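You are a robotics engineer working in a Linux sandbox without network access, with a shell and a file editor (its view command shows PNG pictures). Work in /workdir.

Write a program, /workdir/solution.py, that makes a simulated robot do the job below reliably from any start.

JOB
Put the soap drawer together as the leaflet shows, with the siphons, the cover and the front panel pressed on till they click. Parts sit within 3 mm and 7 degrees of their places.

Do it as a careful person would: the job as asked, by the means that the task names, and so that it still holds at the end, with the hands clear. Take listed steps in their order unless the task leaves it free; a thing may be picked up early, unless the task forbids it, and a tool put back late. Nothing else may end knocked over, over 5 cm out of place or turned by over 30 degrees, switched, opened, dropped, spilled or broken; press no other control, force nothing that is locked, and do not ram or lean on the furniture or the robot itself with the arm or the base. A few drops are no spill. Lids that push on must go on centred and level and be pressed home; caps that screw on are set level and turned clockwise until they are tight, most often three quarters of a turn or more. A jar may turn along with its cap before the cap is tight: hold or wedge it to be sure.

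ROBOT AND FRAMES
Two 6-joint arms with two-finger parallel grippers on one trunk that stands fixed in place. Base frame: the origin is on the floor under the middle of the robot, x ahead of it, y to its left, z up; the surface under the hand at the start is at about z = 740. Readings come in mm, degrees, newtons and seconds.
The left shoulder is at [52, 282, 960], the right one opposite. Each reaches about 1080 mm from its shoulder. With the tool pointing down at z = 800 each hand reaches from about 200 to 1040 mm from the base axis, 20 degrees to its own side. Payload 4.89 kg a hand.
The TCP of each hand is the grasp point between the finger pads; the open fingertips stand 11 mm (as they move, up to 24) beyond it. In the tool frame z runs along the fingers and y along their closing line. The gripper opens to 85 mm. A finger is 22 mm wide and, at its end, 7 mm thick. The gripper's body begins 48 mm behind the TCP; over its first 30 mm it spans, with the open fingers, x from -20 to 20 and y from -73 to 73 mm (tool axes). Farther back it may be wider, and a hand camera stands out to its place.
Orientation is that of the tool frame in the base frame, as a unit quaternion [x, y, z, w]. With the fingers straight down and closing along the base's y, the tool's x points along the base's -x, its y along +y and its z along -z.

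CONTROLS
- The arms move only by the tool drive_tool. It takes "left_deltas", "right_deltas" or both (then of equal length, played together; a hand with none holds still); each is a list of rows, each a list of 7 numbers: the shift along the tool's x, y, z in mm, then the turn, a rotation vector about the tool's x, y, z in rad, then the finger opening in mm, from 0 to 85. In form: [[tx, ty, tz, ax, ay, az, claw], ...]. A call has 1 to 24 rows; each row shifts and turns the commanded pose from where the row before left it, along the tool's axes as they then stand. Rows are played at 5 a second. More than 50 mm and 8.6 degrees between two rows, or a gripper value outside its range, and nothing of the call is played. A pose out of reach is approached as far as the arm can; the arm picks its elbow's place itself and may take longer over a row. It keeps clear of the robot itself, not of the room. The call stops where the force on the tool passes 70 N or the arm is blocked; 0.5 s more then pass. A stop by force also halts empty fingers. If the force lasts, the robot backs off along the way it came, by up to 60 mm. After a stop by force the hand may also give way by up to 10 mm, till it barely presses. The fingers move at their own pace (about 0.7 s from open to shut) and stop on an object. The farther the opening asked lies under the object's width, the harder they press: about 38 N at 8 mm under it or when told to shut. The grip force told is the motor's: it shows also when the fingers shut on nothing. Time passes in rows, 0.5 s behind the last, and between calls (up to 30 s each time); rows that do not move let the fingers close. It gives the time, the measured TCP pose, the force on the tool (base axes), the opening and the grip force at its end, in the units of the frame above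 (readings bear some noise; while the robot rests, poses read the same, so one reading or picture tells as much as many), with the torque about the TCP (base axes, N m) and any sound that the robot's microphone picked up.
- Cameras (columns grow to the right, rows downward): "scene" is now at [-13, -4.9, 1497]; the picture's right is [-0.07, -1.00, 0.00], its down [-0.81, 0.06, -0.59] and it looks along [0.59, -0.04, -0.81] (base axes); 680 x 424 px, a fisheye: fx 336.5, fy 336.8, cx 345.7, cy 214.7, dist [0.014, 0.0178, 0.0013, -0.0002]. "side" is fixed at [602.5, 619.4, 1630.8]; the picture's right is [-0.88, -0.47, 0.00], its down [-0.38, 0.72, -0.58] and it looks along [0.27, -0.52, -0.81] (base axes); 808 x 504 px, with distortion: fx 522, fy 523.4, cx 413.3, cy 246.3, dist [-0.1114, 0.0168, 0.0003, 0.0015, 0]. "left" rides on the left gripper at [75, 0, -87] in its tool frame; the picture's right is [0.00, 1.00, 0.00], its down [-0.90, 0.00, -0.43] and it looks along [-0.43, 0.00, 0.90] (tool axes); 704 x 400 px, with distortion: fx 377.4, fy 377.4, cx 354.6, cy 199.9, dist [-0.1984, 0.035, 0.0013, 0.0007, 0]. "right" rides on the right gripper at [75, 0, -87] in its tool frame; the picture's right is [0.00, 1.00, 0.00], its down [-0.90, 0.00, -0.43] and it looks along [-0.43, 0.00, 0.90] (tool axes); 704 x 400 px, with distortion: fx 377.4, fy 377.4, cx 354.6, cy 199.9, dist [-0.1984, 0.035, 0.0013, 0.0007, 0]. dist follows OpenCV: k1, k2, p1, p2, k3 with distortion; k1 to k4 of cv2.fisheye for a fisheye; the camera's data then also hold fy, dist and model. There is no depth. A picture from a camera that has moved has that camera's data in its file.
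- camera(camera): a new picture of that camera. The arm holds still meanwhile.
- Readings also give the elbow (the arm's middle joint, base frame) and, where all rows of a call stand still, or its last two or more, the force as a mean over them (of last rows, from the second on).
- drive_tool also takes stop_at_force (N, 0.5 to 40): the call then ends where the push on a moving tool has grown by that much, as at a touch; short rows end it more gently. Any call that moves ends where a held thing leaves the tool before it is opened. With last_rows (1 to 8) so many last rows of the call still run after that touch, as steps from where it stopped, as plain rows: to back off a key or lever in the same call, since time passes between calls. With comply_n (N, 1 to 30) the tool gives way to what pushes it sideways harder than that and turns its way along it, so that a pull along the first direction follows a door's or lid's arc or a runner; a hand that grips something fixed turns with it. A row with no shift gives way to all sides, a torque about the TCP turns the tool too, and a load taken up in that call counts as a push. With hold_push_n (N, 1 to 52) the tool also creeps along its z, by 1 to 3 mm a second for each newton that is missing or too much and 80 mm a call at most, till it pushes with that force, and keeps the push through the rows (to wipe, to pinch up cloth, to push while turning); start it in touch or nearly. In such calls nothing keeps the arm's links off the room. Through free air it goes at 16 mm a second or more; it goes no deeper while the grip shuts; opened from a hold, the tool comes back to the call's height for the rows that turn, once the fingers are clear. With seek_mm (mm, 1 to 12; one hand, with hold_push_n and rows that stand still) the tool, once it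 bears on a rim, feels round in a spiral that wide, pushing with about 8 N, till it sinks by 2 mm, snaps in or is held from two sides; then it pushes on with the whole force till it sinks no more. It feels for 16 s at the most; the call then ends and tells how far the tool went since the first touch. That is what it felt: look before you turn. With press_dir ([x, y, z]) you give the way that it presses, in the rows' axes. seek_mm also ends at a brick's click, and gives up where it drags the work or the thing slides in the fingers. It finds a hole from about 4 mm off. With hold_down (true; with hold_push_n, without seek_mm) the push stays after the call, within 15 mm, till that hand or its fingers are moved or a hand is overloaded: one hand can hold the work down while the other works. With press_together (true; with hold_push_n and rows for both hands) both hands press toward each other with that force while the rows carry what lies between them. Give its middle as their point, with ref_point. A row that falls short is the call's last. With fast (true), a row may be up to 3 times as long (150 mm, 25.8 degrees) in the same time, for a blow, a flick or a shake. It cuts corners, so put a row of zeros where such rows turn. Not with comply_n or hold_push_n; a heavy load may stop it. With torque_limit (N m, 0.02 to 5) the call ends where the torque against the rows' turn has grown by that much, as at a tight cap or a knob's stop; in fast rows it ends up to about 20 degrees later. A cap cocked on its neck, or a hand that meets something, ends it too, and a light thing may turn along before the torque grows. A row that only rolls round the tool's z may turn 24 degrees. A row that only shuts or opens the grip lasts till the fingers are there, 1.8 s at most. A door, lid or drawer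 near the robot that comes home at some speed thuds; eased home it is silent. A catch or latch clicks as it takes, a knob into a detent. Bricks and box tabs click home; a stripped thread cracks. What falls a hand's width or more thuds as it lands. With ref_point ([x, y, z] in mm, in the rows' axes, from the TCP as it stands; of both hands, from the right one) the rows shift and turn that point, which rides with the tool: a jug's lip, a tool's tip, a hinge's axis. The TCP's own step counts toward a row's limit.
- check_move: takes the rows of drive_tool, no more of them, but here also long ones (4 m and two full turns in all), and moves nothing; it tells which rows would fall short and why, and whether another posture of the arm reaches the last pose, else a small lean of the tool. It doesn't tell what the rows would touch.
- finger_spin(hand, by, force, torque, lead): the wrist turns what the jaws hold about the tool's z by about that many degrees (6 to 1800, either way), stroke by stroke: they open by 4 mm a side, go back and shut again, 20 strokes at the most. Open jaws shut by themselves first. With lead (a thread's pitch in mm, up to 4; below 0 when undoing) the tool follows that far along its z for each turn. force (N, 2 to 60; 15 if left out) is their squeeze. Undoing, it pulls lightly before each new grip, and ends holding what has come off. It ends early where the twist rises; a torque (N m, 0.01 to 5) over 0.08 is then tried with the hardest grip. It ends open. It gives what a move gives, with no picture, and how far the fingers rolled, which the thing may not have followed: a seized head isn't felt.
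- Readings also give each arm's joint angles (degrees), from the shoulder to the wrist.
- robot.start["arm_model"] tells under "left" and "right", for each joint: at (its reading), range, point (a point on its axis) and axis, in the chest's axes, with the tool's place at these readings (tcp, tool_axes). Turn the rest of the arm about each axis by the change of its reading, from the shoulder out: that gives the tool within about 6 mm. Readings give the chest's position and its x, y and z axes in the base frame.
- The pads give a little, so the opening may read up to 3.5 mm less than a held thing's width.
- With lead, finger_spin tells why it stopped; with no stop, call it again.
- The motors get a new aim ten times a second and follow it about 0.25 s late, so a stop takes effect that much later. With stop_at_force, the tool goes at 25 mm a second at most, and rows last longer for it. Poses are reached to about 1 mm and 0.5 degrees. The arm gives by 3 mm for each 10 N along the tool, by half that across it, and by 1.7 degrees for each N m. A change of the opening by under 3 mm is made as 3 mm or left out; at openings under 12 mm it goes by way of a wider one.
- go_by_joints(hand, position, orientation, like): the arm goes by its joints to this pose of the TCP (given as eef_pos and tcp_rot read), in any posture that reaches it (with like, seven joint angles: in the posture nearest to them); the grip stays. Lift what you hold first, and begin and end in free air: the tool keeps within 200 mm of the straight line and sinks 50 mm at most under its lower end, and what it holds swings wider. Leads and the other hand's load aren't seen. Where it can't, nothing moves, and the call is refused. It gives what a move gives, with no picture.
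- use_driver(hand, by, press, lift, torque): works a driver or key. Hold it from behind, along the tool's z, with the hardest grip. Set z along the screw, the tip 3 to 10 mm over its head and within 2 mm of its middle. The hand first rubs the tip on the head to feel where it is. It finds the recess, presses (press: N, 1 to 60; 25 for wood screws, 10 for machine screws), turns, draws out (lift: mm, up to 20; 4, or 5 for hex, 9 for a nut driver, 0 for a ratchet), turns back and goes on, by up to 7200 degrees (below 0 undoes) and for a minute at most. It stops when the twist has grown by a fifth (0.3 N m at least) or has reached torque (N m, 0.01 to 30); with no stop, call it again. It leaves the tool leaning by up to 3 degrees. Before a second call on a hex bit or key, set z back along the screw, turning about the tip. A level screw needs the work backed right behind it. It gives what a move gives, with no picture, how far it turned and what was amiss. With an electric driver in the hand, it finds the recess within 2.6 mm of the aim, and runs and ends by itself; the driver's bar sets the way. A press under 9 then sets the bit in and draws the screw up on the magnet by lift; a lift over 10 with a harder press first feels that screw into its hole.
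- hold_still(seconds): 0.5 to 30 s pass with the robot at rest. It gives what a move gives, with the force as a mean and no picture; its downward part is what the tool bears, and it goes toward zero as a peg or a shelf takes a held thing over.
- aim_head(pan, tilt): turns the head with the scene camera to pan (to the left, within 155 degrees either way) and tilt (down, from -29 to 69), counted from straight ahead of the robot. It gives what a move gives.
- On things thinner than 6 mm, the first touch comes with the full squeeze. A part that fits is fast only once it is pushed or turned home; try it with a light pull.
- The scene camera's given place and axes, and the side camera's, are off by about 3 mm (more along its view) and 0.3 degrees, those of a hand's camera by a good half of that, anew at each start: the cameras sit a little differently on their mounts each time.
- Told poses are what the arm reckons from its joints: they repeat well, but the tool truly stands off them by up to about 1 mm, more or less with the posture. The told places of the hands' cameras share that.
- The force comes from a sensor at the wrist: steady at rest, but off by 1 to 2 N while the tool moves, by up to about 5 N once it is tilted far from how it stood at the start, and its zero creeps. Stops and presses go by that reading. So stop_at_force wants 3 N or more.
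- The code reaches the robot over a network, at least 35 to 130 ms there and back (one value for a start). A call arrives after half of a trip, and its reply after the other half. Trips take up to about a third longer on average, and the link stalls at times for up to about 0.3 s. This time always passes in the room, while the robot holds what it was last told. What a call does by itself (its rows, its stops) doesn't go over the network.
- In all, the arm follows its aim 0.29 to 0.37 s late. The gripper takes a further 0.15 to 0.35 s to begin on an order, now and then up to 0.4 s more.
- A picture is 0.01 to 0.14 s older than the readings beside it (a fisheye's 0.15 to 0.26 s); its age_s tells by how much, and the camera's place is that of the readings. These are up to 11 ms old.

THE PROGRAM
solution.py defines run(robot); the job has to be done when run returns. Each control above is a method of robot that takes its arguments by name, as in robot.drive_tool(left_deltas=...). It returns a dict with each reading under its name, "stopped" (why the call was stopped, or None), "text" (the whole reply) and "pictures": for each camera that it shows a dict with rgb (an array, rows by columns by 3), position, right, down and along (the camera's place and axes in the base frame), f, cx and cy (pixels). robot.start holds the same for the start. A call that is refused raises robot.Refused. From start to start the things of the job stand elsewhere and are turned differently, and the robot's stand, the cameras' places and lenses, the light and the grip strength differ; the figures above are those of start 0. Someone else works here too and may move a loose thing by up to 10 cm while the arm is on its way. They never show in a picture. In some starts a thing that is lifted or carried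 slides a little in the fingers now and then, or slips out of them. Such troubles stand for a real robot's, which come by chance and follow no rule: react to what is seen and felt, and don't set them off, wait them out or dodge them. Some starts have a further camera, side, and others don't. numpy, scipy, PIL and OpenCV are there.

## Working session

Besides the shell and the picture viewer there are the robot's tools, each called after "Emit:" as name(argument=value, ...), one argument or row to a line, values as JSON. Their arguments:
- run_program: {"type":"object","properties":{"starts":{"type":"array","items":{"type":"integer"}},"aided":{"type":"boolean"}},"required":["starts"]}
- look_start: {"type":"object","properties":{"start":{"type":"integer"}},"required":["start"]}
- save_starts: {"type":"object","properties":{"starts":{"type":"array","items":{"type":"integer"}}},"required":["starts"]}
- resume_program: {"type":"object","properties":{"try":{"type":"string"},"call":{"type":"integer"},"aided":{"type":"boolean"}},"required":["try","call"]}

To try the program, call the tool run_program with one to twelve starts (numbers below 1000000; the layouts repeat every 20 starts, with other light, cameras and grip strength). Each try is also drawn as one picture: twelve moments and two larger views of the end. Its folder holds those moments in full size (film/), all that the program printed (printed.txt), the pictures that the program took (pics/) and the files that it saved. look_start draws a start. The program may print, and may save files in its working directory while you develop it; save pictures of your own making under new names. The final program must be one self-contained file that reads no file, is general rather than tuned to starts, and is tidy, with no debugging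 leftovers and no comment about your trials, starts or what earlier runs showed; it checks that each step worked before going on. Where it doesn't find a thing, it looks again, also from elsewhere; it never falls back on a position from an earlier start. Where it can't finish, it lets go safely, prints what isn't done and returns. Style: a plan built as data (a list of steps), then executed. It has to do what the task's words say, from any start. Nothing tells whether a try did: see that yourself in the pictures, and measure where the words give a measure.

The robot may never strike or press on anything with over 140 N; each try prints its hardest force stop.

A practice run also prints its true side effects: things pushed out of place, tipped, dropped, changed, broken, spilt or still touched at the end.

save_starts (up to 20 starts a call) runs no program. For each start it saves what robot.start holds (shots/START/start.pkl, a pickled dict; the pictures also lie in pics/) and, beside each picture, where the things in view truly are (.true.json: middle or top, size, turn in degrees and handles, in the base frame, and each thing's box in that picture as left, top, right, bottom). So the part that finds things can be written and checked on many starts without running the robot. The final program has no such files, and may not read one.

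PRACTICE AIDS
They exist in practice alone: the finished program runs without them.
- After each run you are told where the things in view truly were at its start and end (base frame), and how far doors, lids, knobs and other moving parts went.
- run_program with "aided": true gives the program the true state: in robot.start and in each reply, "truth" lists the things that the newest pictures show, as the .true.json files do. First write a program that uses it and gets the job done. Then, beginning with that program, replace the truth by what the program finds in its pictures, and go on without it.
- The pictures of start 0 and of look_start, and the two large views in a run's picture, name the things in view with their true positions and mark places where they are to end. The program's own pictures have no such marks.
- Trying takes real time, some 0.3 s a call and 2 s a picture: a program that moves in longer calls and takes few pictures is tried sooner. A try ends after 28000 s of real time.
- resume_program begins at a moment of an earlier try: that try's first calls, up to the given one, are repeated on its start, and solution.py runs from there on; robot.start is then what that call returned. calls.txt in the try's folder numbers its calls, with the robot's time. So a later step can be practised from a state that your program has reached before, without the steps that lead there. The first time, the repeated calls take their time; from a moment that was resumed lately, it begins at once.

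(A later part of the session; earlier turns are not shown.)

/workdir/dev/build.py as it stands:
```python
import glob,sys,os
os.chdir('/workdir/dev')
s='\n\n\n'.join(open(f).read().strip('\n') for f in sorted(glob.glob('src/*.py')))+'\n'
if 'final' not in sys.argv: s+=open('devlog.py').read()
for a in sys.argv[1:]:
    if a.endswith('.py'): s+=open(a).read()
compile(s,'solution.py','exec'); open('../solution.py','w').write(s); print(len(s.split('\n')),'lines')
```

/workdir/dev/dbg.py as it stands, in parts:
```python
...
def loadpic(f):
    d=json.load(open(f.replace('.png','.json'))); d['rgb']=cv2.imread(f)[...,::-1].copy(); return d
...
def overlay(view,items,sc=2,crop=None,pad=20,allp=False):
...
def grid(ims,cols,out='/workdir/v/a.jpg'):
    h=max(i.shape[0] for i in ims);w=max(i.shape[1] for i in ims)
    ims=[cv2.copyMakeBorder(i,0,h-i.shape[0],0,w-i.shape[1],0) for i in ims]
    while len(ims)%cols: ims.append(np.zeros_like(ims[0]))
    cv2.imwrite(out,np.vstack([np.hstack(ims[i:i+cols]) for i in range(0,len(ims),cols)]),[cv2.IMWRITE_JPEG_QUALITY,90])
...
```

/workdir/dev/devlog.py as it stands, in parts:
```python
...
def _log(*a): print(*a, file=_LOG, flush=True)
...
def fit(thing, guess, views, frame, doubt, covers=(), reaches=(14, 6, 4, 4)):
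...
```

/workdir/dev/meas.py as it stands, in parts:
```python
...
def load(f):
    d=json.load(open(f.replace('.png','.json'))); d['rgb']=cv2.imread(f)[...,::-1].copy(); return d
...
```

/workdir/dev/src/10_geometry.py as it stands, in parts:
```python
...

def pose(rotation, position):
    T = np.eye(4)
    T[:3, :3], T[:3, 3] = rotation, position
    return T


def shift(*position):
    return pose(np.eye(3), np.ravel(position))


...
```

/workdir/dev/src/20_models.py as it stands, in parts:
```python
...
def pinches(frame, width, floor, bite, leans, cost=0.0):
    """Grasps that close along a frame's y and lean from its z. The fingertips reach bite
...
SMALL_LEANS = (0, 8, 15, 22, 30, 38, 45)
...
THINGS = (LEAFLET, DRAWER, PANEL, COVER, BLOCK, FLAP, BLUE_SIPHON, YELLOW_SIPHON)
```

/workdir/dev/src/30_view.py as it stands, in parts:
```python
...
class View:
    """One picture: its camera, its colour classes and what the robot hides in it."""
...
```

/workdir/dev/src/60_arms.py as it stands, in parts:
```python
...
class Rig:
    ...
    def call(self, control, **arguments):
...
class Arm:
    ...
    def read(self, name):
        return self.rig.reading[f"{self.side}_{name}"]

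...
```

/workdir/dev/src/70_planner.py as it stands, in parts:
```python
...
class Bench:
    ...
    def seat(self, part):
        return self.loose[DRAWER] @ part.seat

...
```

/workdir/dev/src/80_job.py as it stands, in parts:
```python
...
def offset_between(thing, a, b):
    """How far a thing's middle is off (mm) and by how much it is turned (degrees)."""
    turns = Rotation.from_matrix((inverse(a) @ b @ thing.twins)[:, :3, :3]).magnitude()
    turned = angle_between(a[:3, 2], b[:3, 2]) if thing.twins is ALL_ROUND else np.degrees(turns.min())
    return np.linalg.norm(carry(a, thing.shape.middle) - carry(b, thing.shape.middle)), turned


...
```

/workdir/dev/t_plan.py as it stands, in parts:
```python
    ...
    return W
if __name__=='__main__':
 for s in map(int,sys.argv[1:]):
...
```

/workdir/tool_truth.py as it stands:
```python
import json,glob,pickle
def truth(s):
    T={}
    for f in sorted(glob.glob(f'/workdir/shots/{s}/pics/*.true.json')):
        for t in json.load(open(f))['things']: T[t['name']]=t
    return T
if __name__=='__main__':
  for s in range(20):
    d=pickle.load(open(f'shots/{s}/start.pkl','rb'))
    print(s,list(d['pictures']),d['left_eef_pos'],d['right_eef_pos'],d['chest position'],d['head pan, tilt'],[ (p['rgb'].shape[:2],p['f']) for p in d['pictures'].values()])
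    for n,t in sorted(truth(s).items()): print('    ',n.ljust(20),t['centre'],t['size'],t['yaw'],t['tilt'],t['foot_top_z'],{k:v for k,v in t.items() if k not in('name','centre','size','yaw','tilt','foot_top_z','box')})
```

```bash
cd /workdir && cat > dev/lg.sh <<'E'
#!/bin/bash
# lg.sh run from to : log lines between call numbers
awk -v a=$2 -v b=$3 '{ if (match($0,/#[0-9]+/)) n=substr($0,RSTART+1,RLENGTH-1)+0; if (n>=a && n<=b) print }' /workdir/runs/$1/log.txt | sed -e "s/('stop_at_force', /(saf /; s/('hold_push_n', /(push /; s/: the force on the tool changed.*//; s/; the commanded.*//; s/  */ /g" | cut -c1-${4:-150}
E
chmod +x dev/lg.sh; grep -h -E "CHECK|snap|MISHAP|HANDLING" runs/008_start{5,8}/log.txt | sed -e "s/  */ /g" | cut -c1-130; dev/lg.sh 008_start5 118 126; echo; grep -n -E "MISHAP" -B7 runs/008_start0/log.txt | sed -e "s/  */ /g" | cut -c1-130
```

```text
HANDLING drawer None
HANDLING flap ('left', 12, 'lean 0', 'cost 0.2', False)
CHECK flap (np.float64(1.6048932430038754), np.float64(2.308478533691824))
HANDLING blue siphon ('left', 14, 'lean 38', 'cost 9.2', array([660., 240., 740., 0., 0., 150.]))
HANDLING blue siphon ('left', 14, 'lean 0', 'cost 1.8', False)
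 #64 t138.8 l rows8 ('hold_push_n', 36.0) [685.9, 117.9, 801.7] F [-8.9, 0.2, 35.0] gap 14.0 heard: snap
CHECK blue siphon (np.float64(0.9635567691340949), 0.8438356467256226)
HANDLING yellow siphon ('left', 14, 'lean 0', 'cost 1.9', False)
 #82 t173.4 l rows8 ('hold_push_n', 36.0) [744.9, 128.5, 801.4] F [-9.5, 4.1, 34.1] gap 14.0 heard: snap
CHECK yellow siphon (np.float64(4.201126390241696), 4.85751042354321)
HANDLING cover ('left', 14, 'lean 0', 'cost 0.8', False)
 #99 t201.8 l rows8 ('hold_push_n', 20.0) [715.1, 122.9, 827.8] F [-4.3, 3.0, 19.3] gap 14.0 heard: snap
CHECK cover (np.float64(0.5087710799548962), np.float64(0.08435785833035421))
HANDLING front panel ('left', 23.6, 'lean 0', 'cost 1.8', False)
 #120 t238.2 l rows8 ('hold_push_n', 20.0) [791.7, 108.7, 824.4] F [-1.0, 2.1, 19.1] gap 23.7 heard: snap
CHECK front panel (np.float64(1.443612179302793), np.float64(0.07393943356679027))
HANDLING drawer None
HANDLING flap ('right', 12, 'lean 0', 'cost 0.3', False)
CHECK flap (np.float64(2.183256757370189), np.float64(0.6777547177305835))
HANDLING blue siphon ('left', 14, 'lean 0', 'cost 1.9', False)
 #52 t116.9 l rows8 ('hold_push_n', 36.0) [806.5, -36.3, 801.3] F [-8.1, 2.0, 35.9] gap 13.9 heard: snap
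CHECK blue siphon (np.float64(1.2440488081018601), 0.7197277259344592)
HANDLING yellow siphon ('left', 14, 'lean 38', 'cost 9.6', array([860., 220., 740., 0., 0., 120.]))
MISHAP the yellow siphon has shifted in the fingers
HANDLING yellow siphon ('left', 14, 'lean 8', 'cost 3.1', False)
 #104 t228.8 l rows8 ('hold_push_n', 36.0) [864.6, -24.7, 802.8] F [-7.0, 0.8, 34.7] gap 13.6 heard: snap
CHECK yellow siphon (np.float64(2.5726979784161395), 0.8468848669086029)
HANDLING cover ('right', 14, 'lean 0', 'cost 0.8', False)
 #124 t265.9 r rows8 ('hold_push_n', 20.0) [836.2, -28.3, 825.9] F [-3.7, -1.1, 20.2] gap 13.9 heard: snap
CHECK cover (np.float64(0.6250776306358331), np.float64(0.19142149690364063))
HANDLING front panel ('right', 72, 'lean 90', 'cost 24.4', array([ 716. , -300. , 815. , 69.3, -69.3, -69.3]))
HANDLING front panel ('left', 23.6, 'lean 30', 'cost 15.9', False)
 #166 t353.1 l rows8 ('hold_push_n', 20.0) [910.3, -34.2, 824.7] F [1.2, -4.1, 18.3] gap 23.6 heard: snap
CHECK front panel (np.float64(3.593156062817119), np.float64(0.4421325345961726))
 #118 t230.8 l rows2 [791.0, 108.9, 885.8] F [0.1, 0.5, -0.7] gap 23.7 
 #119 t235.8 l rows23 (saf 6.0) [791.2, 108.7, 825.6] F [-0.5, 0.8, 1.3] gap 23.7 stopped in row 22 (left hand)
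 #120 t238.2 l rows8 (push 20.0) [791.7, 108.7, 824.4] F [-1.0, 2.1, 19.1] gap 23.7 heard: snap
 #121 t240.5 l rows8 (push 2.0) [790.4, 108.9, 824.1] F [0.6, 0.9, 0.7] gap 23.7 
 let_go front panel in drawer [122.4 0.1 -0.7 0.1 -0.1 -0.2]
 #122 t242.0 l rows2 [790.5, 108.9, 823.4] F [-0.2, 0.8, 0.2] gap 35.6 
 #123 t244.0 l rows6 [790.7, 108.9, 873.4] F [0.1, 0.3, -0.2] gap 35.6 
 fit#124 drawer u0.93 d [-0.5 0.2 0.4 -0. 0.1 -0. ] at [673.5 87.2 769.7]
 fit#124 front panel u0.95 d [-0.1 -0.2 -1.1 0. 0. -0.1] at [790.8 106.3 778.5]
CHECK front panel (np.float64(1.443612179302793), np.float64(0.07393943356679027))
 #125 t249.8 l rows24 [575.0, 363.0, 1056.3] F [0.5, -0.1, 0.2] gap 35.6 
 #126 t252.1 l rows8 [499.1, 399.1, 1109.5] F [0.8, 0.5, 0.5] gap 35.6 
cpu 24.044903088999998

169- #123 t204.4 l rows8 ('stop_at_force', 6.0) [888.9, 446.8, 775.2] F [1.1, -0.4, 0.0] gap 25.5 
170- fit#124 yellow siphon u0.86 d [-0.7 0.4 0.1 0.1 0.6 0. ] at [863.3 451.2 754.9]
171- #125 t206.0 l rows2 [888.9, 446.9, 775.3] F [0.5, -0.3, 0.0] gap 14.0 
172- #126 t207.7 l rows5 [889.4, 446.7, 810.4] F [0.6, -0.7, -0.6] gap 14.0 
173- fit#127 yellow siphon u0.65 d [ 0.5 1.2 -1.2 -0.1 -1. -0.3] at [864.7 449.5 790.8]
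174- fit#127 yellow siphon u0.65 d [ 0.7 1.2 -1.4 -0.1 -1. -0.3] at [864.9 449.5 791. ]
175- #128 t213.3 l rows24 [838.0, 465.4, 872.4] F [-0.8, 0.2, 1.6] gap 0.0 stopped in row 24 (left hand): the held thing left the 
176:MISHAP the left hand was stopped in row 24 (left hand): the held thing left the tool; the commanded pose is now the measured o
--
202- #148 t268.3 l rows2 [753.0, 469.0, 804.9] F [-0.3, 1.1, 1.2] gap 26.0 
203- #149 t270.7 l rows9 ('stop_at_force', 6.0) [770.5, 464.2, 774.7] F [0.0, 0.8, 1.6] gap 26.0 
204- fit#150 yellow siphon u1.00 d [-0.5 0.8 0.3 0. 0.1 -0.1] at [799. 458.1 755.8]
205- #151 t272.5 l rows2 [770.5, 464.3, 774.7] F [-0.3, 0.4, 1.5] gap 14.0 
206- #152 t274.1 l rows5 [770.5, 464.5, 809.6] F [0.2, 1.0, 0.8] gap 13.7 
207- fit#153 yellow siphon u0.50 d [ 0.5 0.1 0.4 -0. 0.4 -0. ] at [799.3 457.3 790.1]
208- fit#153 yellow siphon u0.50 d [ 0.3 0.1 0.3 -0. 1.1 -0. ] at [799.4 457.3 790. ]
209:MISHAP the yellow siphon has shifted in the fingers
--
242- #178 t333.6 l rows2 [749.3, 457.6, 804.5] F [0.7, 0.3, 0.6] gap 26.3 
243- #179 t335.9 l rows8 ('stop_at_force', 6.0) [765.0, 464.3, 774.6] F [0.3, 0.1, 0.8] gap 26.3 
244- fit#180 yellow siphon u1.00 d [-0.9 -0.6 0.8 0.1 -0.2 -0.3] at [791.7 474.9 755.7]
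245- #181 t337.6 l rows2 [765.0, 464.3, 774.7] F [0.3, 0.5, 1.0] gap 13.7 
246- #182 t339.3 l rows5 [765.0, 464.3, 809.1] F [0.6, 1.0, 0.2] gap 13.7 
247- fit#183 yellow siphon u0.50 d [ 0. -0.2 -0.5 0. -0.1 0.1] at [792.2 474.8 790.1]
248- fit#183 yellow siphon u0.50 d [ 0. -0.2 -0.6 0. 0.1 0.1] at [792.2 474.8 790.1]
249:MISHAP the yellow siphon has shifted in the fingers
```

View /workdir/runs/008_start8/film.png

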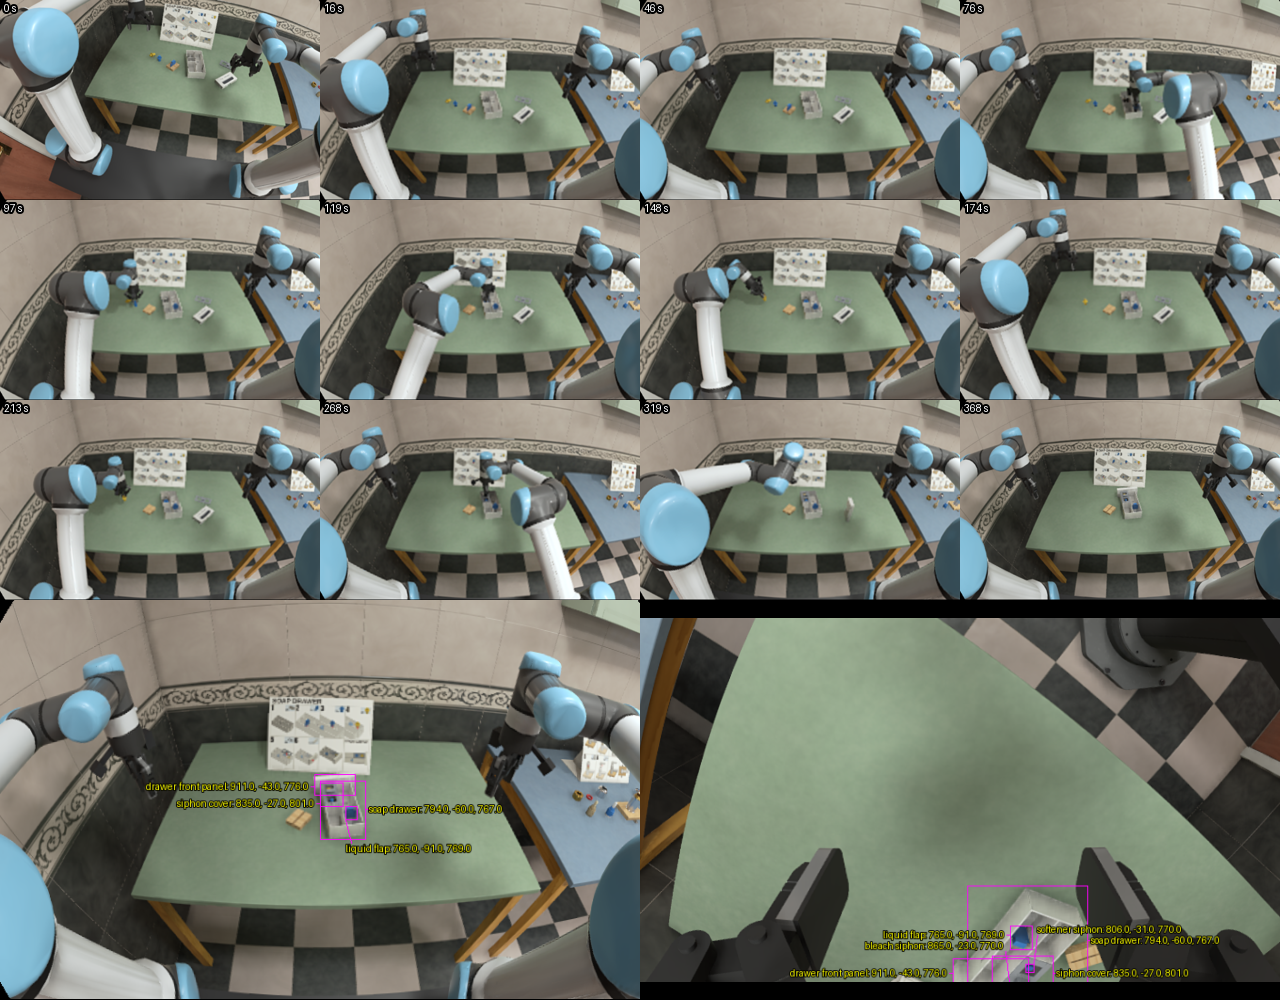

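```bash
cd /workdir/dev && cat > sf.py <<'E'
# sf.py run:call[:thing] ... : show (and redo) recorded single-view fits
import glob,sys
for f in sorted(glob.glob('/workdir/dev/src/*.py'))+['/workdir/dev/dbg.py']: exec(open(f).read())
BY={t.name:t for t in THINGS}
def rec_view(run,r):
    fs=sorted(glob.glob(f'/workdir/runs/{run}/pics/*_{r["tag"][1]}.png'))
    ev=[(np.linalg.norm(np.array(json.load(open(f.replace('.png','.json')))['position'])-r['raw']),f) for f in fs] if 'raw' in r else None
    if ev: f=[f for e,f in ev if e<0.06]; f=f[r.get('nth',0)] if len(f)>1 else f[0]
    else:
        calls=[int(l.split()[0]) for l in open(f'/workdir/runs/{run}/calls.txt') if l.strip().endswith('camera')]
        al=[f for f in sorted(glob.glob(f'/workdir/runs/{run}/pics/*.png')) if '/000_' not in f]
        assert len(al)==len(calls),(len(al),len(calls)); f=al[calls.index(r['tag'][0])]
    v=View(loadpic(f),0.0,r['balls'],r['hue']); v.eye=r['eye']; return v
def redo(run,r,v=None):
    v=v or rec_view(run,r); cov=[(BY[n].shape,T) for n,T in r['covers'] if n]
    return v,fit(BY[r['thing']],r['guess'],[v],r['frame'],r['doubt'],cov,r['reaches'])
if __name__=='__main__':
    ims=[]
    for a in sys.argv[1:]:
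        run,n,*th=a.split(':')
        r=[r for r in pickle.load(open(f'/workdir/runs/{run}/fits.pkl','rb')) if r['tag'][0]==int(n) and (not th or th[0] in r['thing'])][-1]
        v,q=redo(run,r); im=overlay(v,[(BY[r['thing']].shape,q.pose)],sc=1.5 if BY[r['thing']].shape.radius<50 else .7,crop=(480,360))
        cv2.putText(im,f"{a} {r['support']:.2f} {q.support:.2f}",(3,14),0,.5,(0,0,255),1); ims.append(im)
    grid(ims,min(3,len(ims)))
E
python3 sf.py 008_start0:127 008_start0:150 008_start0:153 008_start8:$(grep -B1 MISHAP ../runs/008_start8/log.txt | grep -o '#[0-9]*' | tr -d '#') 008_start5:86:yellow 008_start8:170:panel
```

```text
(no output)
```

View /workdir/v/a.jpg

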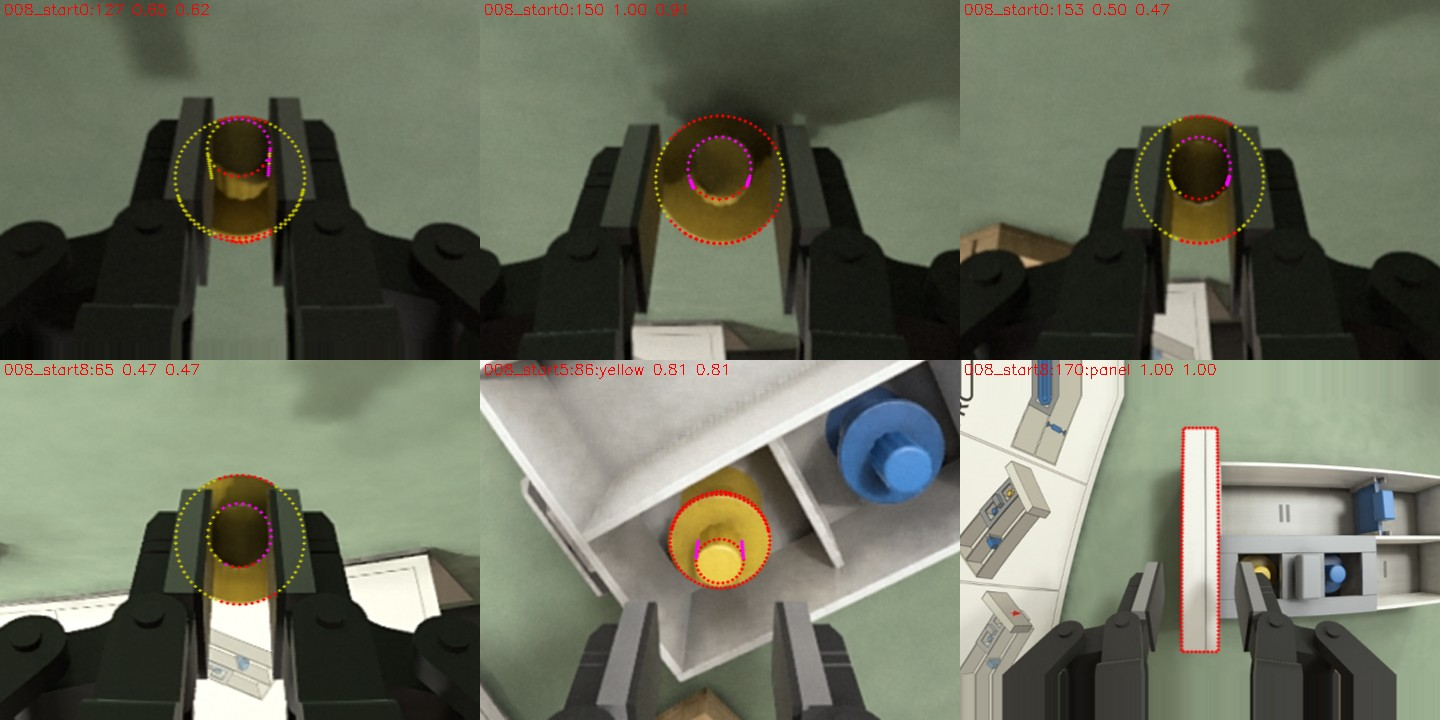

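```bash
cd /workdir/dev && cat > ed.py <<'E'
def sub(f,a,b):
    import glob
    f=glob.glob(f'/workdir/dev/src/{f}*')[0] if f[0].isdigit() else f
    s=open(f).read(); assert s.count(a)>=1,(f,a); open(f,'w').write(s.replace(a,b))
E
python3 - <<'E'
from ed import sub
sub('30','max(len(slopes), 40)','max(len(slopes), 20)')
sub('20','pinches(flip, 23.6, 59, 9, SMALL_LEANS[:5])','pinches(shift(0, -15, 0) @ flip, 23.6, 58, 9, SMALL_LEANS[:5])')
sub('20','seat=shift(122.4, 0, 2), entry=53','seat=shift(122.4, 0, 0), entry=58')
sub('80',"_log('CHECK', part.name, offset_between(part, self.bench.seat(part), self.bench.loose[part]))","_log('CHECK', part.name, '%.1f %.1f' % offset_between(part, self.bench.seat(part), self.bench.loose[part]))")
E
export OMP_NUM_THREADS=1 OPENBLAS_NUM_THREADS=1; (python3 t_plan.py 0 1 2 3 4 5 6 7 8 9 > /tmp/a.txt &  python3 t_plan.py 10 11 12 13 14 15 16 17 18 19 > /tmp/b.txt; wait); cat /tmp/a.txt /tmp/b.txt | sed 's/  */ /g'; python3 build.py
```

```text
0 [0.2 1.8 1.8 0.1 1. ] |l12/8/8:3 |l14/60/18:11 l14/0/0:2 |l14/60/15:11 l14/0/0:2 |r14/8/8:2 |r72/90/45:18 r24/45/45:10 r24/0/0:2 15s
1 [0.2 1.8 1.8 0.1 1. ] |l12/0/0:0 |l14/52/26:10 l14/0/0:2 |l14/76/1:13 l14/38/37:9 l14/0/0:2 |r14/0/0:1 |r24/0/0:2 17s
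2 [0.2 1.8 1.8 0.1 1. ] |l12/0/0:1 |l14/45/33:9 r14/0/0:2 |r14/38/37:9 r14/0/0:2 |r14/0/0:1 |r24/0/0:2 12s
3 [0.2 1.8 1.8 0.1 1. ] |l12/0/0:0 |r14/52/26:10 r14/0/0:2 |r14/38/37:9 l14/0/0:2 |r14/0/0:1 |l24/0/0:2 11s
4 [0.2 1.8 1.8 0.1 1. ] |l12/8/8:1 |l14/38/40:9 l14/0/0:2 |l14/38/37:9 l14/0/0:2 |r14/0/0:1 |r24/0/0:2 11s
5 [0.2 1.8 1.8 0.1 1. ] |l12/0/0:0 |l14/38/40:9 l14/0/0:2 |l14/0/0:2 |l14/0/0:1 |l24/0/0:2 6s
6 [0.2 1.8 1.8 0.1 1. ] |l12/0/0:0 |r14/38/40:9 r14/0/0:2 |l14/0/0:2 |r14/0/0:1 |l24/0/0:2 7s
7 [0.2 1.8 1.8 0.1 1. ] |l12/0/0:0 |r14/0/0:2 |l14/38/37:9 l14/0/0:2 |r14/0/0:1 |r24/0/0:2 6s
8 [0.2 1.8 2.3 0.2 8. ] |r12/0/0:0 |l14/0/0:2 |l14/38/37:10 l14/8/8:3 |r14/0/0:1 |r72/90/45:25 r24/30/60:16 10s
9 [0.2 1.8 1.8 0.1 1. ] |r12/0/0:0 |r14/0/0:2 |l14/38/37:9 r14/0/0:2 |r14/0/0:1 |r24/0/0:2 7s
10 [0.2 1.9 1.8 0.1 1. ] |l12/0/0:0 |l14/45/33:9 l14/0/0:2 |l14/38/37:9 l14/0/0:2 |r14/0/0:1 |l72/90/45:18 r24/45/45:10 r24/0/0:2 15s
11 [0.2 1.8 1.8 0.1 1. ] |l12/0/0:0 |r14/45/33:9 r14/0/0:2 |l14/8/8:4 |r14/8/8:2 |r24/0/0:2 7s
12 [0.2 1.8 1.8 0.1 1. ] |l12/0/0:0 |l14/45/33:9 r14/0/0:2 |r14/38/37:9 l14/0/0:2 |r14/0/0:1 |l24/0/0:2 12s
13 [0.2 1.8 1.8 0.1 1. ] |l12/0/0:0 |l14/45/33:9 l14/0/0:2 |l14/38/37:9 l14/0/0:2 |r14/0/0:1 |l24/0/0:2 12s
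14 [0.2 1.8 1.8 0.1 1.3] |l12/0/0:0 |l14/45/33:9 l14/0/0:2 |l14/60/15:10 l14/0/0:2 |r14/0/0:1 |r72/90/45:18 r24/45/45:10 l24/0/0:2 16s
15 [0.2 1.8 1.8 0.1 1.1] |l12/8/8:1 |l14/45/33:9 r14/0/0:2 |r14/0/0:2 |r14/8/8:2 |r24/0/0:2 7s
16 [0.2 1.8 1.8 0.1 1. ] |l12/0/0:0 |l14/0/0:2 |l14/0/0:2 |r14/0/0:1 |r72/90/45:18 l24/45/45:10 r24/0/0:2 6s
17 [0.2 2. 2.9 0.8 1. ] |l12/0/0:0 |l14/45/33:9 l14/0/0:2 |l14/45/30:10 l14/8/8:3 |r14/8/8:3 |l72/90/45:18 r24/45/45:10 r24/0/0:2 15s
18 [0.2 1.8 1.8 0.1 1. ] |l12/0/0:0 |l14/0/0:2 |l14/0/0:2 |r14/0/0:1 |r72/90/45:18 r24/45/45:10 r24/0/0:2 5s
19 [0.2 1.8 1.8 0.1 1. ] |l12/0/0:0 |l14/0/0:2 |l14/45/30:9 l14/0/0:2 |l14/0/0:1 |l72/90/45:18 r24/45/45:10 l24/0/0:2 11s
1321 lines
```

Emit:
run_program(
  starts=[40,41,42,43,44,46,47,49,50,51],
)

```text
start 40: the program ran to its end; ended at 117 s after 70 calls; force stops 0; side effects: sd flap is still touched; picture: runs/009_start40/film.png
truly, at the start (base frame, mm): soap drawer middle [821.0, 133.0, 767.0], turned -120.0 degrees; liquid flap middle [993.0, 284.0, 771.0], turned -62.0 degrees; softener siphon middle [801.0, 322.0, 755.0], turned 174.0 degrees; bleach siphon middle [865.0, 453.0, 754.0], turned 171.0 degrees; siphon cover middle [916.0, -168.0, 751.0], turned 139.0 degrees; drawer front panel middle [750.0, -111.0, 752.0], turned -143.0 degrees
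truly, at the end (base frame, mm): soap drawer middle [820.0, 135.0, 767.0], turned -119.0 degrees; liquid flap middle [814.0, 178.0, 871.0], turned -119.0 degrees; softener siphon middle [801.0, 322.0, 755.0], turned 174.0 degrees; bleach siphon middle [865.0, 453.0, 754.0], turned 171.0 degrees; siphon cover middle [916.0, -168.0, 751.0], turned 139.0 degrees; drawer front panel middle [750.0, -111.0, 752.0], turned -143.0 degrees; slotted block middle [993.0, 284.0, 749.0], turned -62.0 degrees; soap drawer leaflet middle [1180.0, 165.0, 873.0], turned -95.0 degrees
slide the flap down between its ribs: the flap does not go in
slide the flap down between its ribs: the flap does not sit in the fingers so that it can be placed
slide the flap down between its ribs: the flap does not sit in the fingers so that it can be placed
Not done: slide the flap down between its ribs; press the blue siphon onto its post; press the yellow siphon onto its post; press the cover on over the siphons; press the front panel down its rail; take the hands away

start 41: the program ran to its end; ended at 314 s after 159 calls; force stops 0; side effects: none; picture: runs/009_start41/film.png
truly, at the start (base frame, mm): soap drawer middle [765.0, -34.0, 767.0], turned 151.0 degrees; liquid flap middle [900.0, 162.0, 771.0], turned -98.0 degrees; softener siphon middle [733.0, 126.0, 755.0], turned 149.0 degrees; bleach siphon middle [881.0, 246.0, 754.0], turned 151.0 degrees; siphon cover middle [828.0, -387.0, 751.0], turned -61.0 degrees; drawer front panel middle [714.0, -345.0, 776.0], turned -164.0 degrees; slotted block middle [900.0, 162.0, 749.0], turned -98.0 degrees
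truly, at the end (base frame, mm): soap drawer middle [764.0, -35.0, 767.0], turned 151.0 degrees; liquid flap middle [806.0, -27.0, 769.0], turned -29.0 degrees; softener siphon middle [737.0, -51.0, 770.0], turned -105.0 degrees; bleach siphon middle [685.0, -23.0, 770.0], turned 62.0 degrees; siphon cover middle [711.0, -37.0, 801.0], turned -29.0 degrees; drawer front panel middle [660.0, 22.0, 776.0], turned 151.0 degrees
The soap drawer is put together.

start 42: the program ran to its end; ended at 761 s after 357 calls; force stops 0; side effects: none; picture: runs/009_start42/film.png
truly, at the start (base frame, mm): soap drawer middle [832.0, -125.0, 767.0], turned -72.0 degrees; liquid flap middle [880.0, 132.0, 771.0], turned -80.0 degrees; softener siphon middle [731.0, 52.0, 755.0], turned -79.0 degrees; bleach siphon middle [711.0, 150.0, 754.0], turned -9.0 degrees; siphon cover middle [944.0, -455.0, 751.0], turned -75.0 degrees; drawer front panel middle [786.0, -382.0, 776.0], turned 140.0 degrees; slotted block middle [880.0, 132.0, 749.0], turned -80.0 degrees
truly, at the end (base frame, mm): soap drawer middle [832.0, -123.0, 767.0], turned -72.0 degrees; liquid flap middle [796.0, -99.0, 769.0], turned 108.0 degrees; softener siphon middle [863.0, -130.0, 770.0], turned -133.0 degrees; bleach siphon middle [880.0, -186.0, 770.0], turned 157.0 degrees; siphon cover middle [872.0, -157.0, 801.0], turned -72.0 degrees; drawer front panel middle [868.0, -235.0, 776.0], turned -72.0 degrees
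press the blue siphon onto its post: the left hand was stopped in row 6 (left hand): the held thing left the tool; the commanded pose is now the measured one
press the blue siphon onto its post: the blue siphon is not where it was
press the cover on over the siphons: the right hand was stopped in row 8 (right hand): the held thing left the tool; the commanded pose is now the measured one
press the front panel down its rail: the right hand was stopped in row 13 (right hand): the held thing left the tool; the commanded pose is now the measured one
press the front panel down its rail: the right hand was stopped in row 18 (right hand): the held thing left the tool; the commanded pose is now the measured one
The soap drawer is put together.

start 43: the program ran to its end; ended at 154 s after 57 calls; force stops 0; side effects: none; picture: runs/009_start43/film.png
truly, at the start (base frame, mm): soap drawer middle [643.0, -23.0, 767.0], turned -90.0 degrees; liquid flap middle [798.0, 196.0, 771.0], turned -60.0 degrees; softener siphon middle [769.0, 43.0, 755.0], turned 16.0 degrees; bleach siphon middle [788.0, 99.0, 754.0], turned -9.0 degrees; siphon cover middle [800.0, -237.0, 751.0], turned -42.0 degrees; drawer front panel middle [578.0, -289.0, 776.0], turned -164.0 degrees; slotted block middle [798.0, 196.0, 749.0], turned -60.0 degrees
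truly, at the end (base frame, mm): 
slide the flap down between its ribs: the left hand was stopped in row 11 (left hand): the held thing left the tool; the commanded pose is now the measured one
slide the flap down between its ribs: the flap is nowhere to be seen
slide the flap down between its ribs: the flap is not where it was
Not done: slide the flap down between its ribs; press the blue siphon onto its post; press the yellow siphon onto its post; press the cover on over the siphons; press the front panel down its rail; take the hands away

start 44: the program ran to its end; ended at 134 s after 54 calls; force stops 0; side effects: none; picture: runs/009_start44/film.png
truly, at the start (base frame, mm): soap drawer middle [740.0, -100.0, 767.0], turned 63.0 degrees; liquid flap middle [918.0, 75.0, 771.0], turned -84.0 degrees; softener siphon middle [769.0, 129.0, 755.0], turned 77.0 degrees; bleach siphon middle [842.0, 268.0, 754.0], turned 56.0 degrees; siphon cover middle [936.0, -303.0, 751.0], turned -69.0 degrees; drawer front panel middle [842.0, -353.0, 776.0], turned -176.0 degrees; slotted block middle [918.0, 75.0, 749.0], turned -84.0 degrees
truly, at the end (base frame, mm): soap drawer middle [740.0, -100.0, 767.0], turned 63.0 degrees; liquid flap middle [723.0, -75.0, 776.0], turned 145.0 degrees; softener siphon middle [769.0, 129.0, 755.0], turned 77.0 degrees; bleach siphon middle [842.0, 268.0, 754.0], turned 56.0 degrees; siphon cover middle [936.0, -303.0, 751.0], turned -69.0 degrees; drawer front panel middle [842.0, -353.0, 776.0], turned -176.0 degrees
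slide the flap down between its ribs: the left hand was stopped in row 12 (left hand): the held thing left the tool; the commanded pose is now the measured one
slide the flap down between its ribs: the flap is nowhere to be seen
slide the flap down between its ribs: the flap is nowhere to be seen
Not done: slide the flap down between its ribs; press the blue siphon onto its post; press the yellow siphon onto its post; press the cover on over the siphons; press the front panel down its rail; take the hands away

start 46: the program ran to its end; ended at 392 s after 166 calls; force stops 0; side effects: none; picture: runs/009_start46/film.png
truly, at the start (base frame, mm): soap drawer middle [702.0, 104.0, 767.0], turned -123.0 degrees; liquid flap middle [716.0, 304.0, 771.0], turned -104.0 degrees; softener siphon middle [610.0, 275.0, 755.0], turned -8.0 degrees; bleach siphon middle [559.0, 367.0, 763.0], turned -90.0 degrees; siphon cover middle [704.0, -182.0, 751.0], turned 32.0 degrees; drawer front panel middle [566.0, -220.0, 776.0], turned -143.0 degrees; slotted block middle [716.0, 304.0, 749.0], turned -104.0 degrees
truly, at the end (base frame, mm): soap drawer middle [702.0, 103.0, 767.0], turned -122.0 degrees; liquid flap middle [698.0, 146.0, 769.0], turned -122.0 degrees; softener siphon middle [717.0, 75.0, 770.0], turned 173.0 degrees; bleach siphon middle [522.0, 340.0, 763.0], turned 151.0 degrees; siphon cover middle [704.0, -182.0, 751.0], turned 32.0 degrees; drawer front panel middle [566.0, -220.0, 776.0], turned -143.0 degrees; slotted block middle [716.0, 304.0, 749.0], turned -104.0 degrees
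press the blue siphon onto its post: the right hand was stopped in row 20 (right hand): the held thing left the tool; the commanded pose is now the measured one
press the yellow siphon onto its post: the yellow siphon is not where it was
press the yellow siphon onto its post: the right arm has no free way
press the yellow siphon onto its post: the right arm has no free way
Not done: press the yellow siphon onto its post; press the cover on over the siphons; press the front panel down its rail; take the hands away

start 47: the program ran to its end; ended at 324 s after 156 calls; force stops 0; side effects: none; picture: runs/009_start47/film.png
truly, at the start (base frame, mm): soap drawer middle [638.0, -40.0, 767.0], turned 84.0 degrees; liquid flap middle [740.0, 170.0, 771.0], turned -75.0 degrees; softener siphon middle [616.0, 195.0, 763.0], turned -78.0 degrees; bleach siphon middle [701.0, 311.0, 754.0], turned -112.0 degrees; siphon cover middle [821.0, -270.0, 751.0], turned -167.0 degrees; drawer front panel middle [599.0, -254.0, 776.0], turned 158.0 degrees; slotted block middle [740.0, 170.0, 749.0], turned -75.0 degrees
truly, at the end (base frame, mm): soap drawer middle [631.0, -37.0, 767.0], turned 84.0 degrees; liquid flap middle [654.0, -74.0, 769.0], turned -96.0 degrees; softener siphon middle [606.0, -18.0, 770.0], turned -80.0 degrees; bleach siphon middle [612.0, 41.0, 770.0], turned 48.0 degrees; siphon cover middle [609.0, 11.0, 801.0], turned -96.0 degrees; drawer front panel middle [644.0, 81.0, 776.0], turned 84.0 degrees
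press the cover on over the siphons: the cover is not where it was
The soap drawer is put together.

start 49: the program ran to its end; ended at 311 s after 159 calls; force stops 0; side effects: none; picture: runs/009_start49/film.png
truly, at the start (base frame, mm): soap drawer middle [677.0, -101.0, 767.0], turned 163.0 degrees; liquid flap middle [733.0, 56.0, 771.0], turned -104.0 degrees; softener siphon middle [606.0, 121.0, 763.0], turned -102.0 degrees; bleach siphon middle [587.0, 181.0, 754.0], turned -145.0 degrees; siphon cover middle [848.0, -319.0, 751.0], turned -74.0 degrees; drawer front panel middle [740.0, -308.0, 776.0], turned -153.0 degrees; slotted block middle [733.0, 56.0, 749.0], turned -104.0 degrees
truly, at the end (base frame, mm): soap drawer middle [675.0, -105.0, 767.0], turned 163.0 degrees; liquid flap middle [716.0, -89.0, 769.0], turned -17.0 degrees; softener siphon middle [652.0, -126.0, 770.0], turned -94.0 degrees; bleach siphon middle [596.0, -109.0, 770.0], turned 34.0 degrees; siphon cover middle [624.0, -118.0, 801.0], turned -17.0 degrees; drawer front panel middle [562.0, -70.0, 776.0], turned 163.0 degrees
The soap drawer is put together.

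start 50: the program ran to its end; ended at 402 s after 206 calls; force stops 0; side effects: none; picture: runs/009_start50/film.png
truly, at the start (base frame, mm): soap drawer middle [836.0, 58.0, 767.0], turned -146.0 degrees; liquid flap middle [931.0, 295.0, 771.0], turned -85.0 degrees; softener siphon middle [845.0, 239.0, 755.0], turned 72.0 degrees; bleach siphon middle [760.0, 332.0, 754.0], turned 112.0 degrees; siphon cover middle [870.0, -133.0, 751.0], turned 79.0 degrees; drawer front panel middle [755.0, -202.0, 752.0], turned 16.0 degrees; slotted block middle [931.0, 295.0, 749.0], turned -85.0 degrees
truly, at the end (base frame, mm): soap drawer middle [837.0, 58.0, 767.0], turned -145.0 degrees; liquid flap middle [849.0, 100.0, 769.0], turned -145.0 degrees; softener siphon middle [839.0, 27.0, 770.0], turned -52.0 degrees; bleach siphon middle [791.0, -7.0, 770.0], turned 141.0 degrees; siphon cover middle [815.0, 10.0, 801.0], turned 34.0 degrees; drawer front panel middle [740.0, -9.0, 776.0], turned -145.0 degrees
The soap drawer is put together.

start 51: the program ran to its end; ended at 345 s after 172 calls; force stops 0; side effects: none; picture: runs/009_start51/film.png
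truly, at the start (base frame, mm): soap drawer middle [808.0, -60.0, 767.0], turned -107.0 degrees; liquid flap middle [830.0, 175.0, 771.0], turned -96.0 degrees; softener siphon middle [651.0, 44.0, 755.0], turned -54.0 degrees; bleach siphon middle [732.0, 276.0, 763.0], turned -88.0 degrees; siphon cover middle [977.0, -350.0, 751.0], turned -81.0 degrees; drawer front panel middle [752.0, -367.0, 776.0], turned 168.0 degrees; slotted block middle [830.0, 175.0, 749.0], turned -96.0 degrees
truly, at the end (base frame, mm): soap drawer middle [807.0, -59.0, 767.0], turned -107.0 degrees; liquid flap middle [791.0, -18.0, 769.0], turned -107.0 degrees; softener siphon middle [829.0, -82.0, 770.0], turned -90.0 degrees; bleach siphon middle [811.0, -138.0, 770.0], turned 70.0 degrees; siphon cover middle [820.0, -110.0, 801.0], turned -107.0 degrees; drawer front panel middle [773.0, -172.0, 776.0], turned -107.0 degrees
press the yellow siphon onto its post: the yellow siphon is not where it was
The soap drawer is put together.
```

```bash
cd /workdir && dev/lg.sh 009_start40 22 42 130; for s in 42 43 44 46; do echo == $s; grep -B3 "held thing left" runs/009_start$s/log.txt | grep -v -E "MISHAP|^--|fit#" | sed -e "s/  */ /g; s/ (.* hand).*//" | cut -c1-130; done
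```

```text
 fit#22 flap u0.90 d [ 0. 0.1 0.2 0.7 -0.6 -0.3] at [993.9 283.7 770.7]
 #23 t58.1 l rows2 [991.0, 283.9, 805.0] F [-0.6, 0.2, 0.3] gap 12.0 
 #24 t59.8 l rows5 [991.3, 283.9, 840.5] F [-0.5, -0.1, -0.4] gap 12.0 
 fit#25 flap u0.88 d [-1. 0.2 1.9 -0.4 -3.3 0.5] at [995.9 285.7 804.3]
 #26 t63.8 l rows16 [811.0, 177.2, 869.0] F [-0.3, -0.1, -0.2] gap 12.0 
 fit#27 flap u0.90 d [ 0.5 -0.4 -2.2 -0. -2.3 0.1] at [813.9 175.1 834.7]
 fit#27 drawer u0.93 d [ 1.6 0.3 -2.5 -0.1 -0.2 -0. ] at [822.2 132.4 767.8]
 #28 t65.0 l rows2 [814.0, 177.2, 864.2] F [-0.6, 0.8, -0.1] gap 12.0 
 fit#29 flap u0.88 d [ 0.1 -0.3 -0.3 0.1 0.1 0.2] at [815.5 175.8 830. ]
 fit#29 drawer u0.92 d [-0.1 -0.3 0.3 -0. -0.1 0. ] at [822.2 132.1 768.1]
 line_up goal [814.2 176.8 802.7] tool [814. 177.2 864.2] aim [814.1 177.1 864.5]
 #30 t66.3 l rows2 [814.1, 177.3, 861.3] F [0.2, -0.3, -0.2] gap 12.0 
 #31 t68.0 l rows23 (saf 6.0) [814.5, 176.5, 852.2] F [0.4, -0.2, 0.4] gap 12.0 stopped in row 6 (left hand)
 #32 t69.3 l rows3 [814.1, 176.5, 864.3] F [0.0, 0.5, 0.3] gap 12.0 
 fit#33 flap u0.87 d [ 0. 0.2 -0.3 0.1 0.1 0. ] at [815.7 175.2 830.4]
 fit#33 drawer u0.93 d [ 0.1 0.2 -0.2 0. -0. 0. ] at [822.3 132.3 768. ]
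 line_up goal [814.2 176.8 802.3] tool [814.1 176.5 864.3] aim [814.4 176.5 864.6]
 #34 t70.5 l rows2 [814.7, 176.6, 860.9] F [0.1, 0.4, 0.8] gap 12.0 
 #35 t72.3 l rows23 (saf 6.0) [814.2, 176.6, 852.3] F [0.2, -1.0, 0.4] gap 12.0 stopped in row 6 (left hand)
 #36 t73.5 l rows3 [814.0, 176.6, 864.0] F [-0.5, -0.1, -1.2] gap 12.0 
 fit#37 flap u0.87 d [-0. -0.1 0.3 0.1 0.1 -0.1] at [815.6 175. 829.8]
 fit#37 drawer u0.92 d [-0. -0.3 -0.1 -0. 0. 0. ] at [822.3 132. 767.9]
 line_up goal [814.1 176.7 802.5] tool [814. 176.6 864. ] aim [814.1 176.6 864.2]
 #38 t74.8 l rows2 [814.0, 177.6, 860.9] F [-0.1, 0.8, 0.9] gap 12.0 
 #39 t76.5 l rows23 (saf 6.0) [813.9, 177.6, 852.1] F [0.1, -0.4, 1.4] gap 12.0 stopped in row 6 (left hand)
 #40 t77.7 l rows3 [813.9, 178.5, 864.4] F [-0.3, -0.4, -0.4] gap 12.0 
 fit#41 flap u0.89 d [ 0.1 -0.1 -0.5 0.1 -0.1 -0.2] at [815.3 177.2 830.6]
 fit#41 drawer u0.92 d [ 0.1 0.1 0.2 -0. -0. -0. ] at [822.4 132.2 768.1]
 line_up goal [814.5 176.7 802.3] tool [813.9 178.5 864.4] aim [813.9 177.9 864.5]
 #42 t79.0 l rows2 [814.8, 175.6, 860.4] F [-0.2, 0.5, 0.1] gap 12.0 
== 42
 #41 t100.2 l rows2 [725.6, 82.3, 773.5] F [-0.5, -1.6, -0.4] gap 14.1 
 #42 t101.9 l rows5 [725.9, 82.4, 808.9] F [-0.4, -1.0, -1.5] gap 14.1 
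 #44 t103.7 l rows22 [721.7, 72.4, 823.8] F [0.1, -1.1, -0.4] gap 0.0 stopped in row 6
 #70 t176.4 r rows23 [671.3, 204.9, 831.6] F [0.5, 1.8, -0.8] gap 14.1 
 #72 t177.6 r rows2 [672.6, 205.0, 827.4] F [0.6, 2.1, -0.8] gap 14.1 
 #73 t178.7 r rows7
 #196 t434.4 r rows2 [943.8, -455.9, 777.8] F [-0.2, 0.3, 0.8] gap 14.1 
 #197 t436.1 r rows5 [943.6, -455.9, 812.0] F [0.3, 0.3, 0.0] gap 14.1 
 #199 t438.2 r rows17 [920.1, -337.3, 892.3] F [0.2, 0.2, 0.4] gap 0.0 stopped in row 8
 #239 t518.6 r rows2 [792.9, -372.8, 824.2] F [-0.3, 0.0, 1.1] gap 23.7 
 #240 t520.3 r rows5 [792.8, -372.7, 858.5] F [0.0, 0.2, -1.0] gap 23.7 
 #242 t523.5 r rows24 [824.0, -315.9, 944.1] F [-0.1, -0.1, 0.4] gap 0.0 stopped in row 13
 #282 t609.0 r rows2 [717.3, -393.0, 825.0] F [0.2, -2.5, -0.1] gap 24.0 
 #283 t610.9 r rows5 [717.1, -393.0, 859.8] F [0.2, -2.1, -1.6] gap 24.0 
 #285 t615.4 r rows24 [740.0, -389.3, 884.9] F [-0.6, -5.5, 0.6] gap 0.0 stopped in row 18
== 43
 #23 t57.9 l rows2 [799.7, 197.7, 799.8] F [0.6, 0.7, 0.8] gap 12.2 
 #24 t59.6 l rows5 [799.6, 196.7, 834.9] F [0.3, -0.1, -1.3] gap 12.2 
 #26 t62.4 l rows16 [649.0, 35.5, 912.1] F [0.9, 1.2, 0.3] gap 0.0 stopped in row 11
== 44
 #24 t58.9 l rows2 [917.8, 76.5, 804.3] F [0.0, -0.3, 1.5] gap 12.0 
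 #25 t60.5 l rows5 [918.0, 76.1, 838.9] F [-0.6, 0.0, -0.1] gap 12.0 
 #27 t63.6 l rows15 [752.8, -136.7, 908.5] F [0.1, 0.2, 0.4] gap 0.0 stopped in row 12
== 46
 #51 t112.8 r rows2 [581.1, 278.9, 770.4] F [0.3, -0.8, -1.7] gap 14.0 
 #52 t114.6 r rows5 [580.9, 279.0, 806.0] F [0.3, -0.5, -2.3] gap 14.0 
 #54 t119.6 r rows24 [505.8, 206.6, 869.0] F [-1.1, -0.3, 2.5] gap 0.0 stopped in row 20
```

```bash
cd /workdir/dev && python3 sf.py 009_start40:22 009_start40:25 009_start40:28:flap 009_start40:34:flap 009_start40:38:flap 009_start40:34:drawer 2>&1 | tail -2
```

```text
      ~~~~~~~~~~~~~~~~~~~~~~~~~~~~~~~~~~~~~~~~~~~~~~~~~~~~~~~~~~~~~~~~~~~~~~~~~~~~~~~~~~~~~~~~~~~~~~~~~~~~~~~~~~~~~~~~~~~~~~~~~~~~~~~^^^^
IndexError: list index out of range
```

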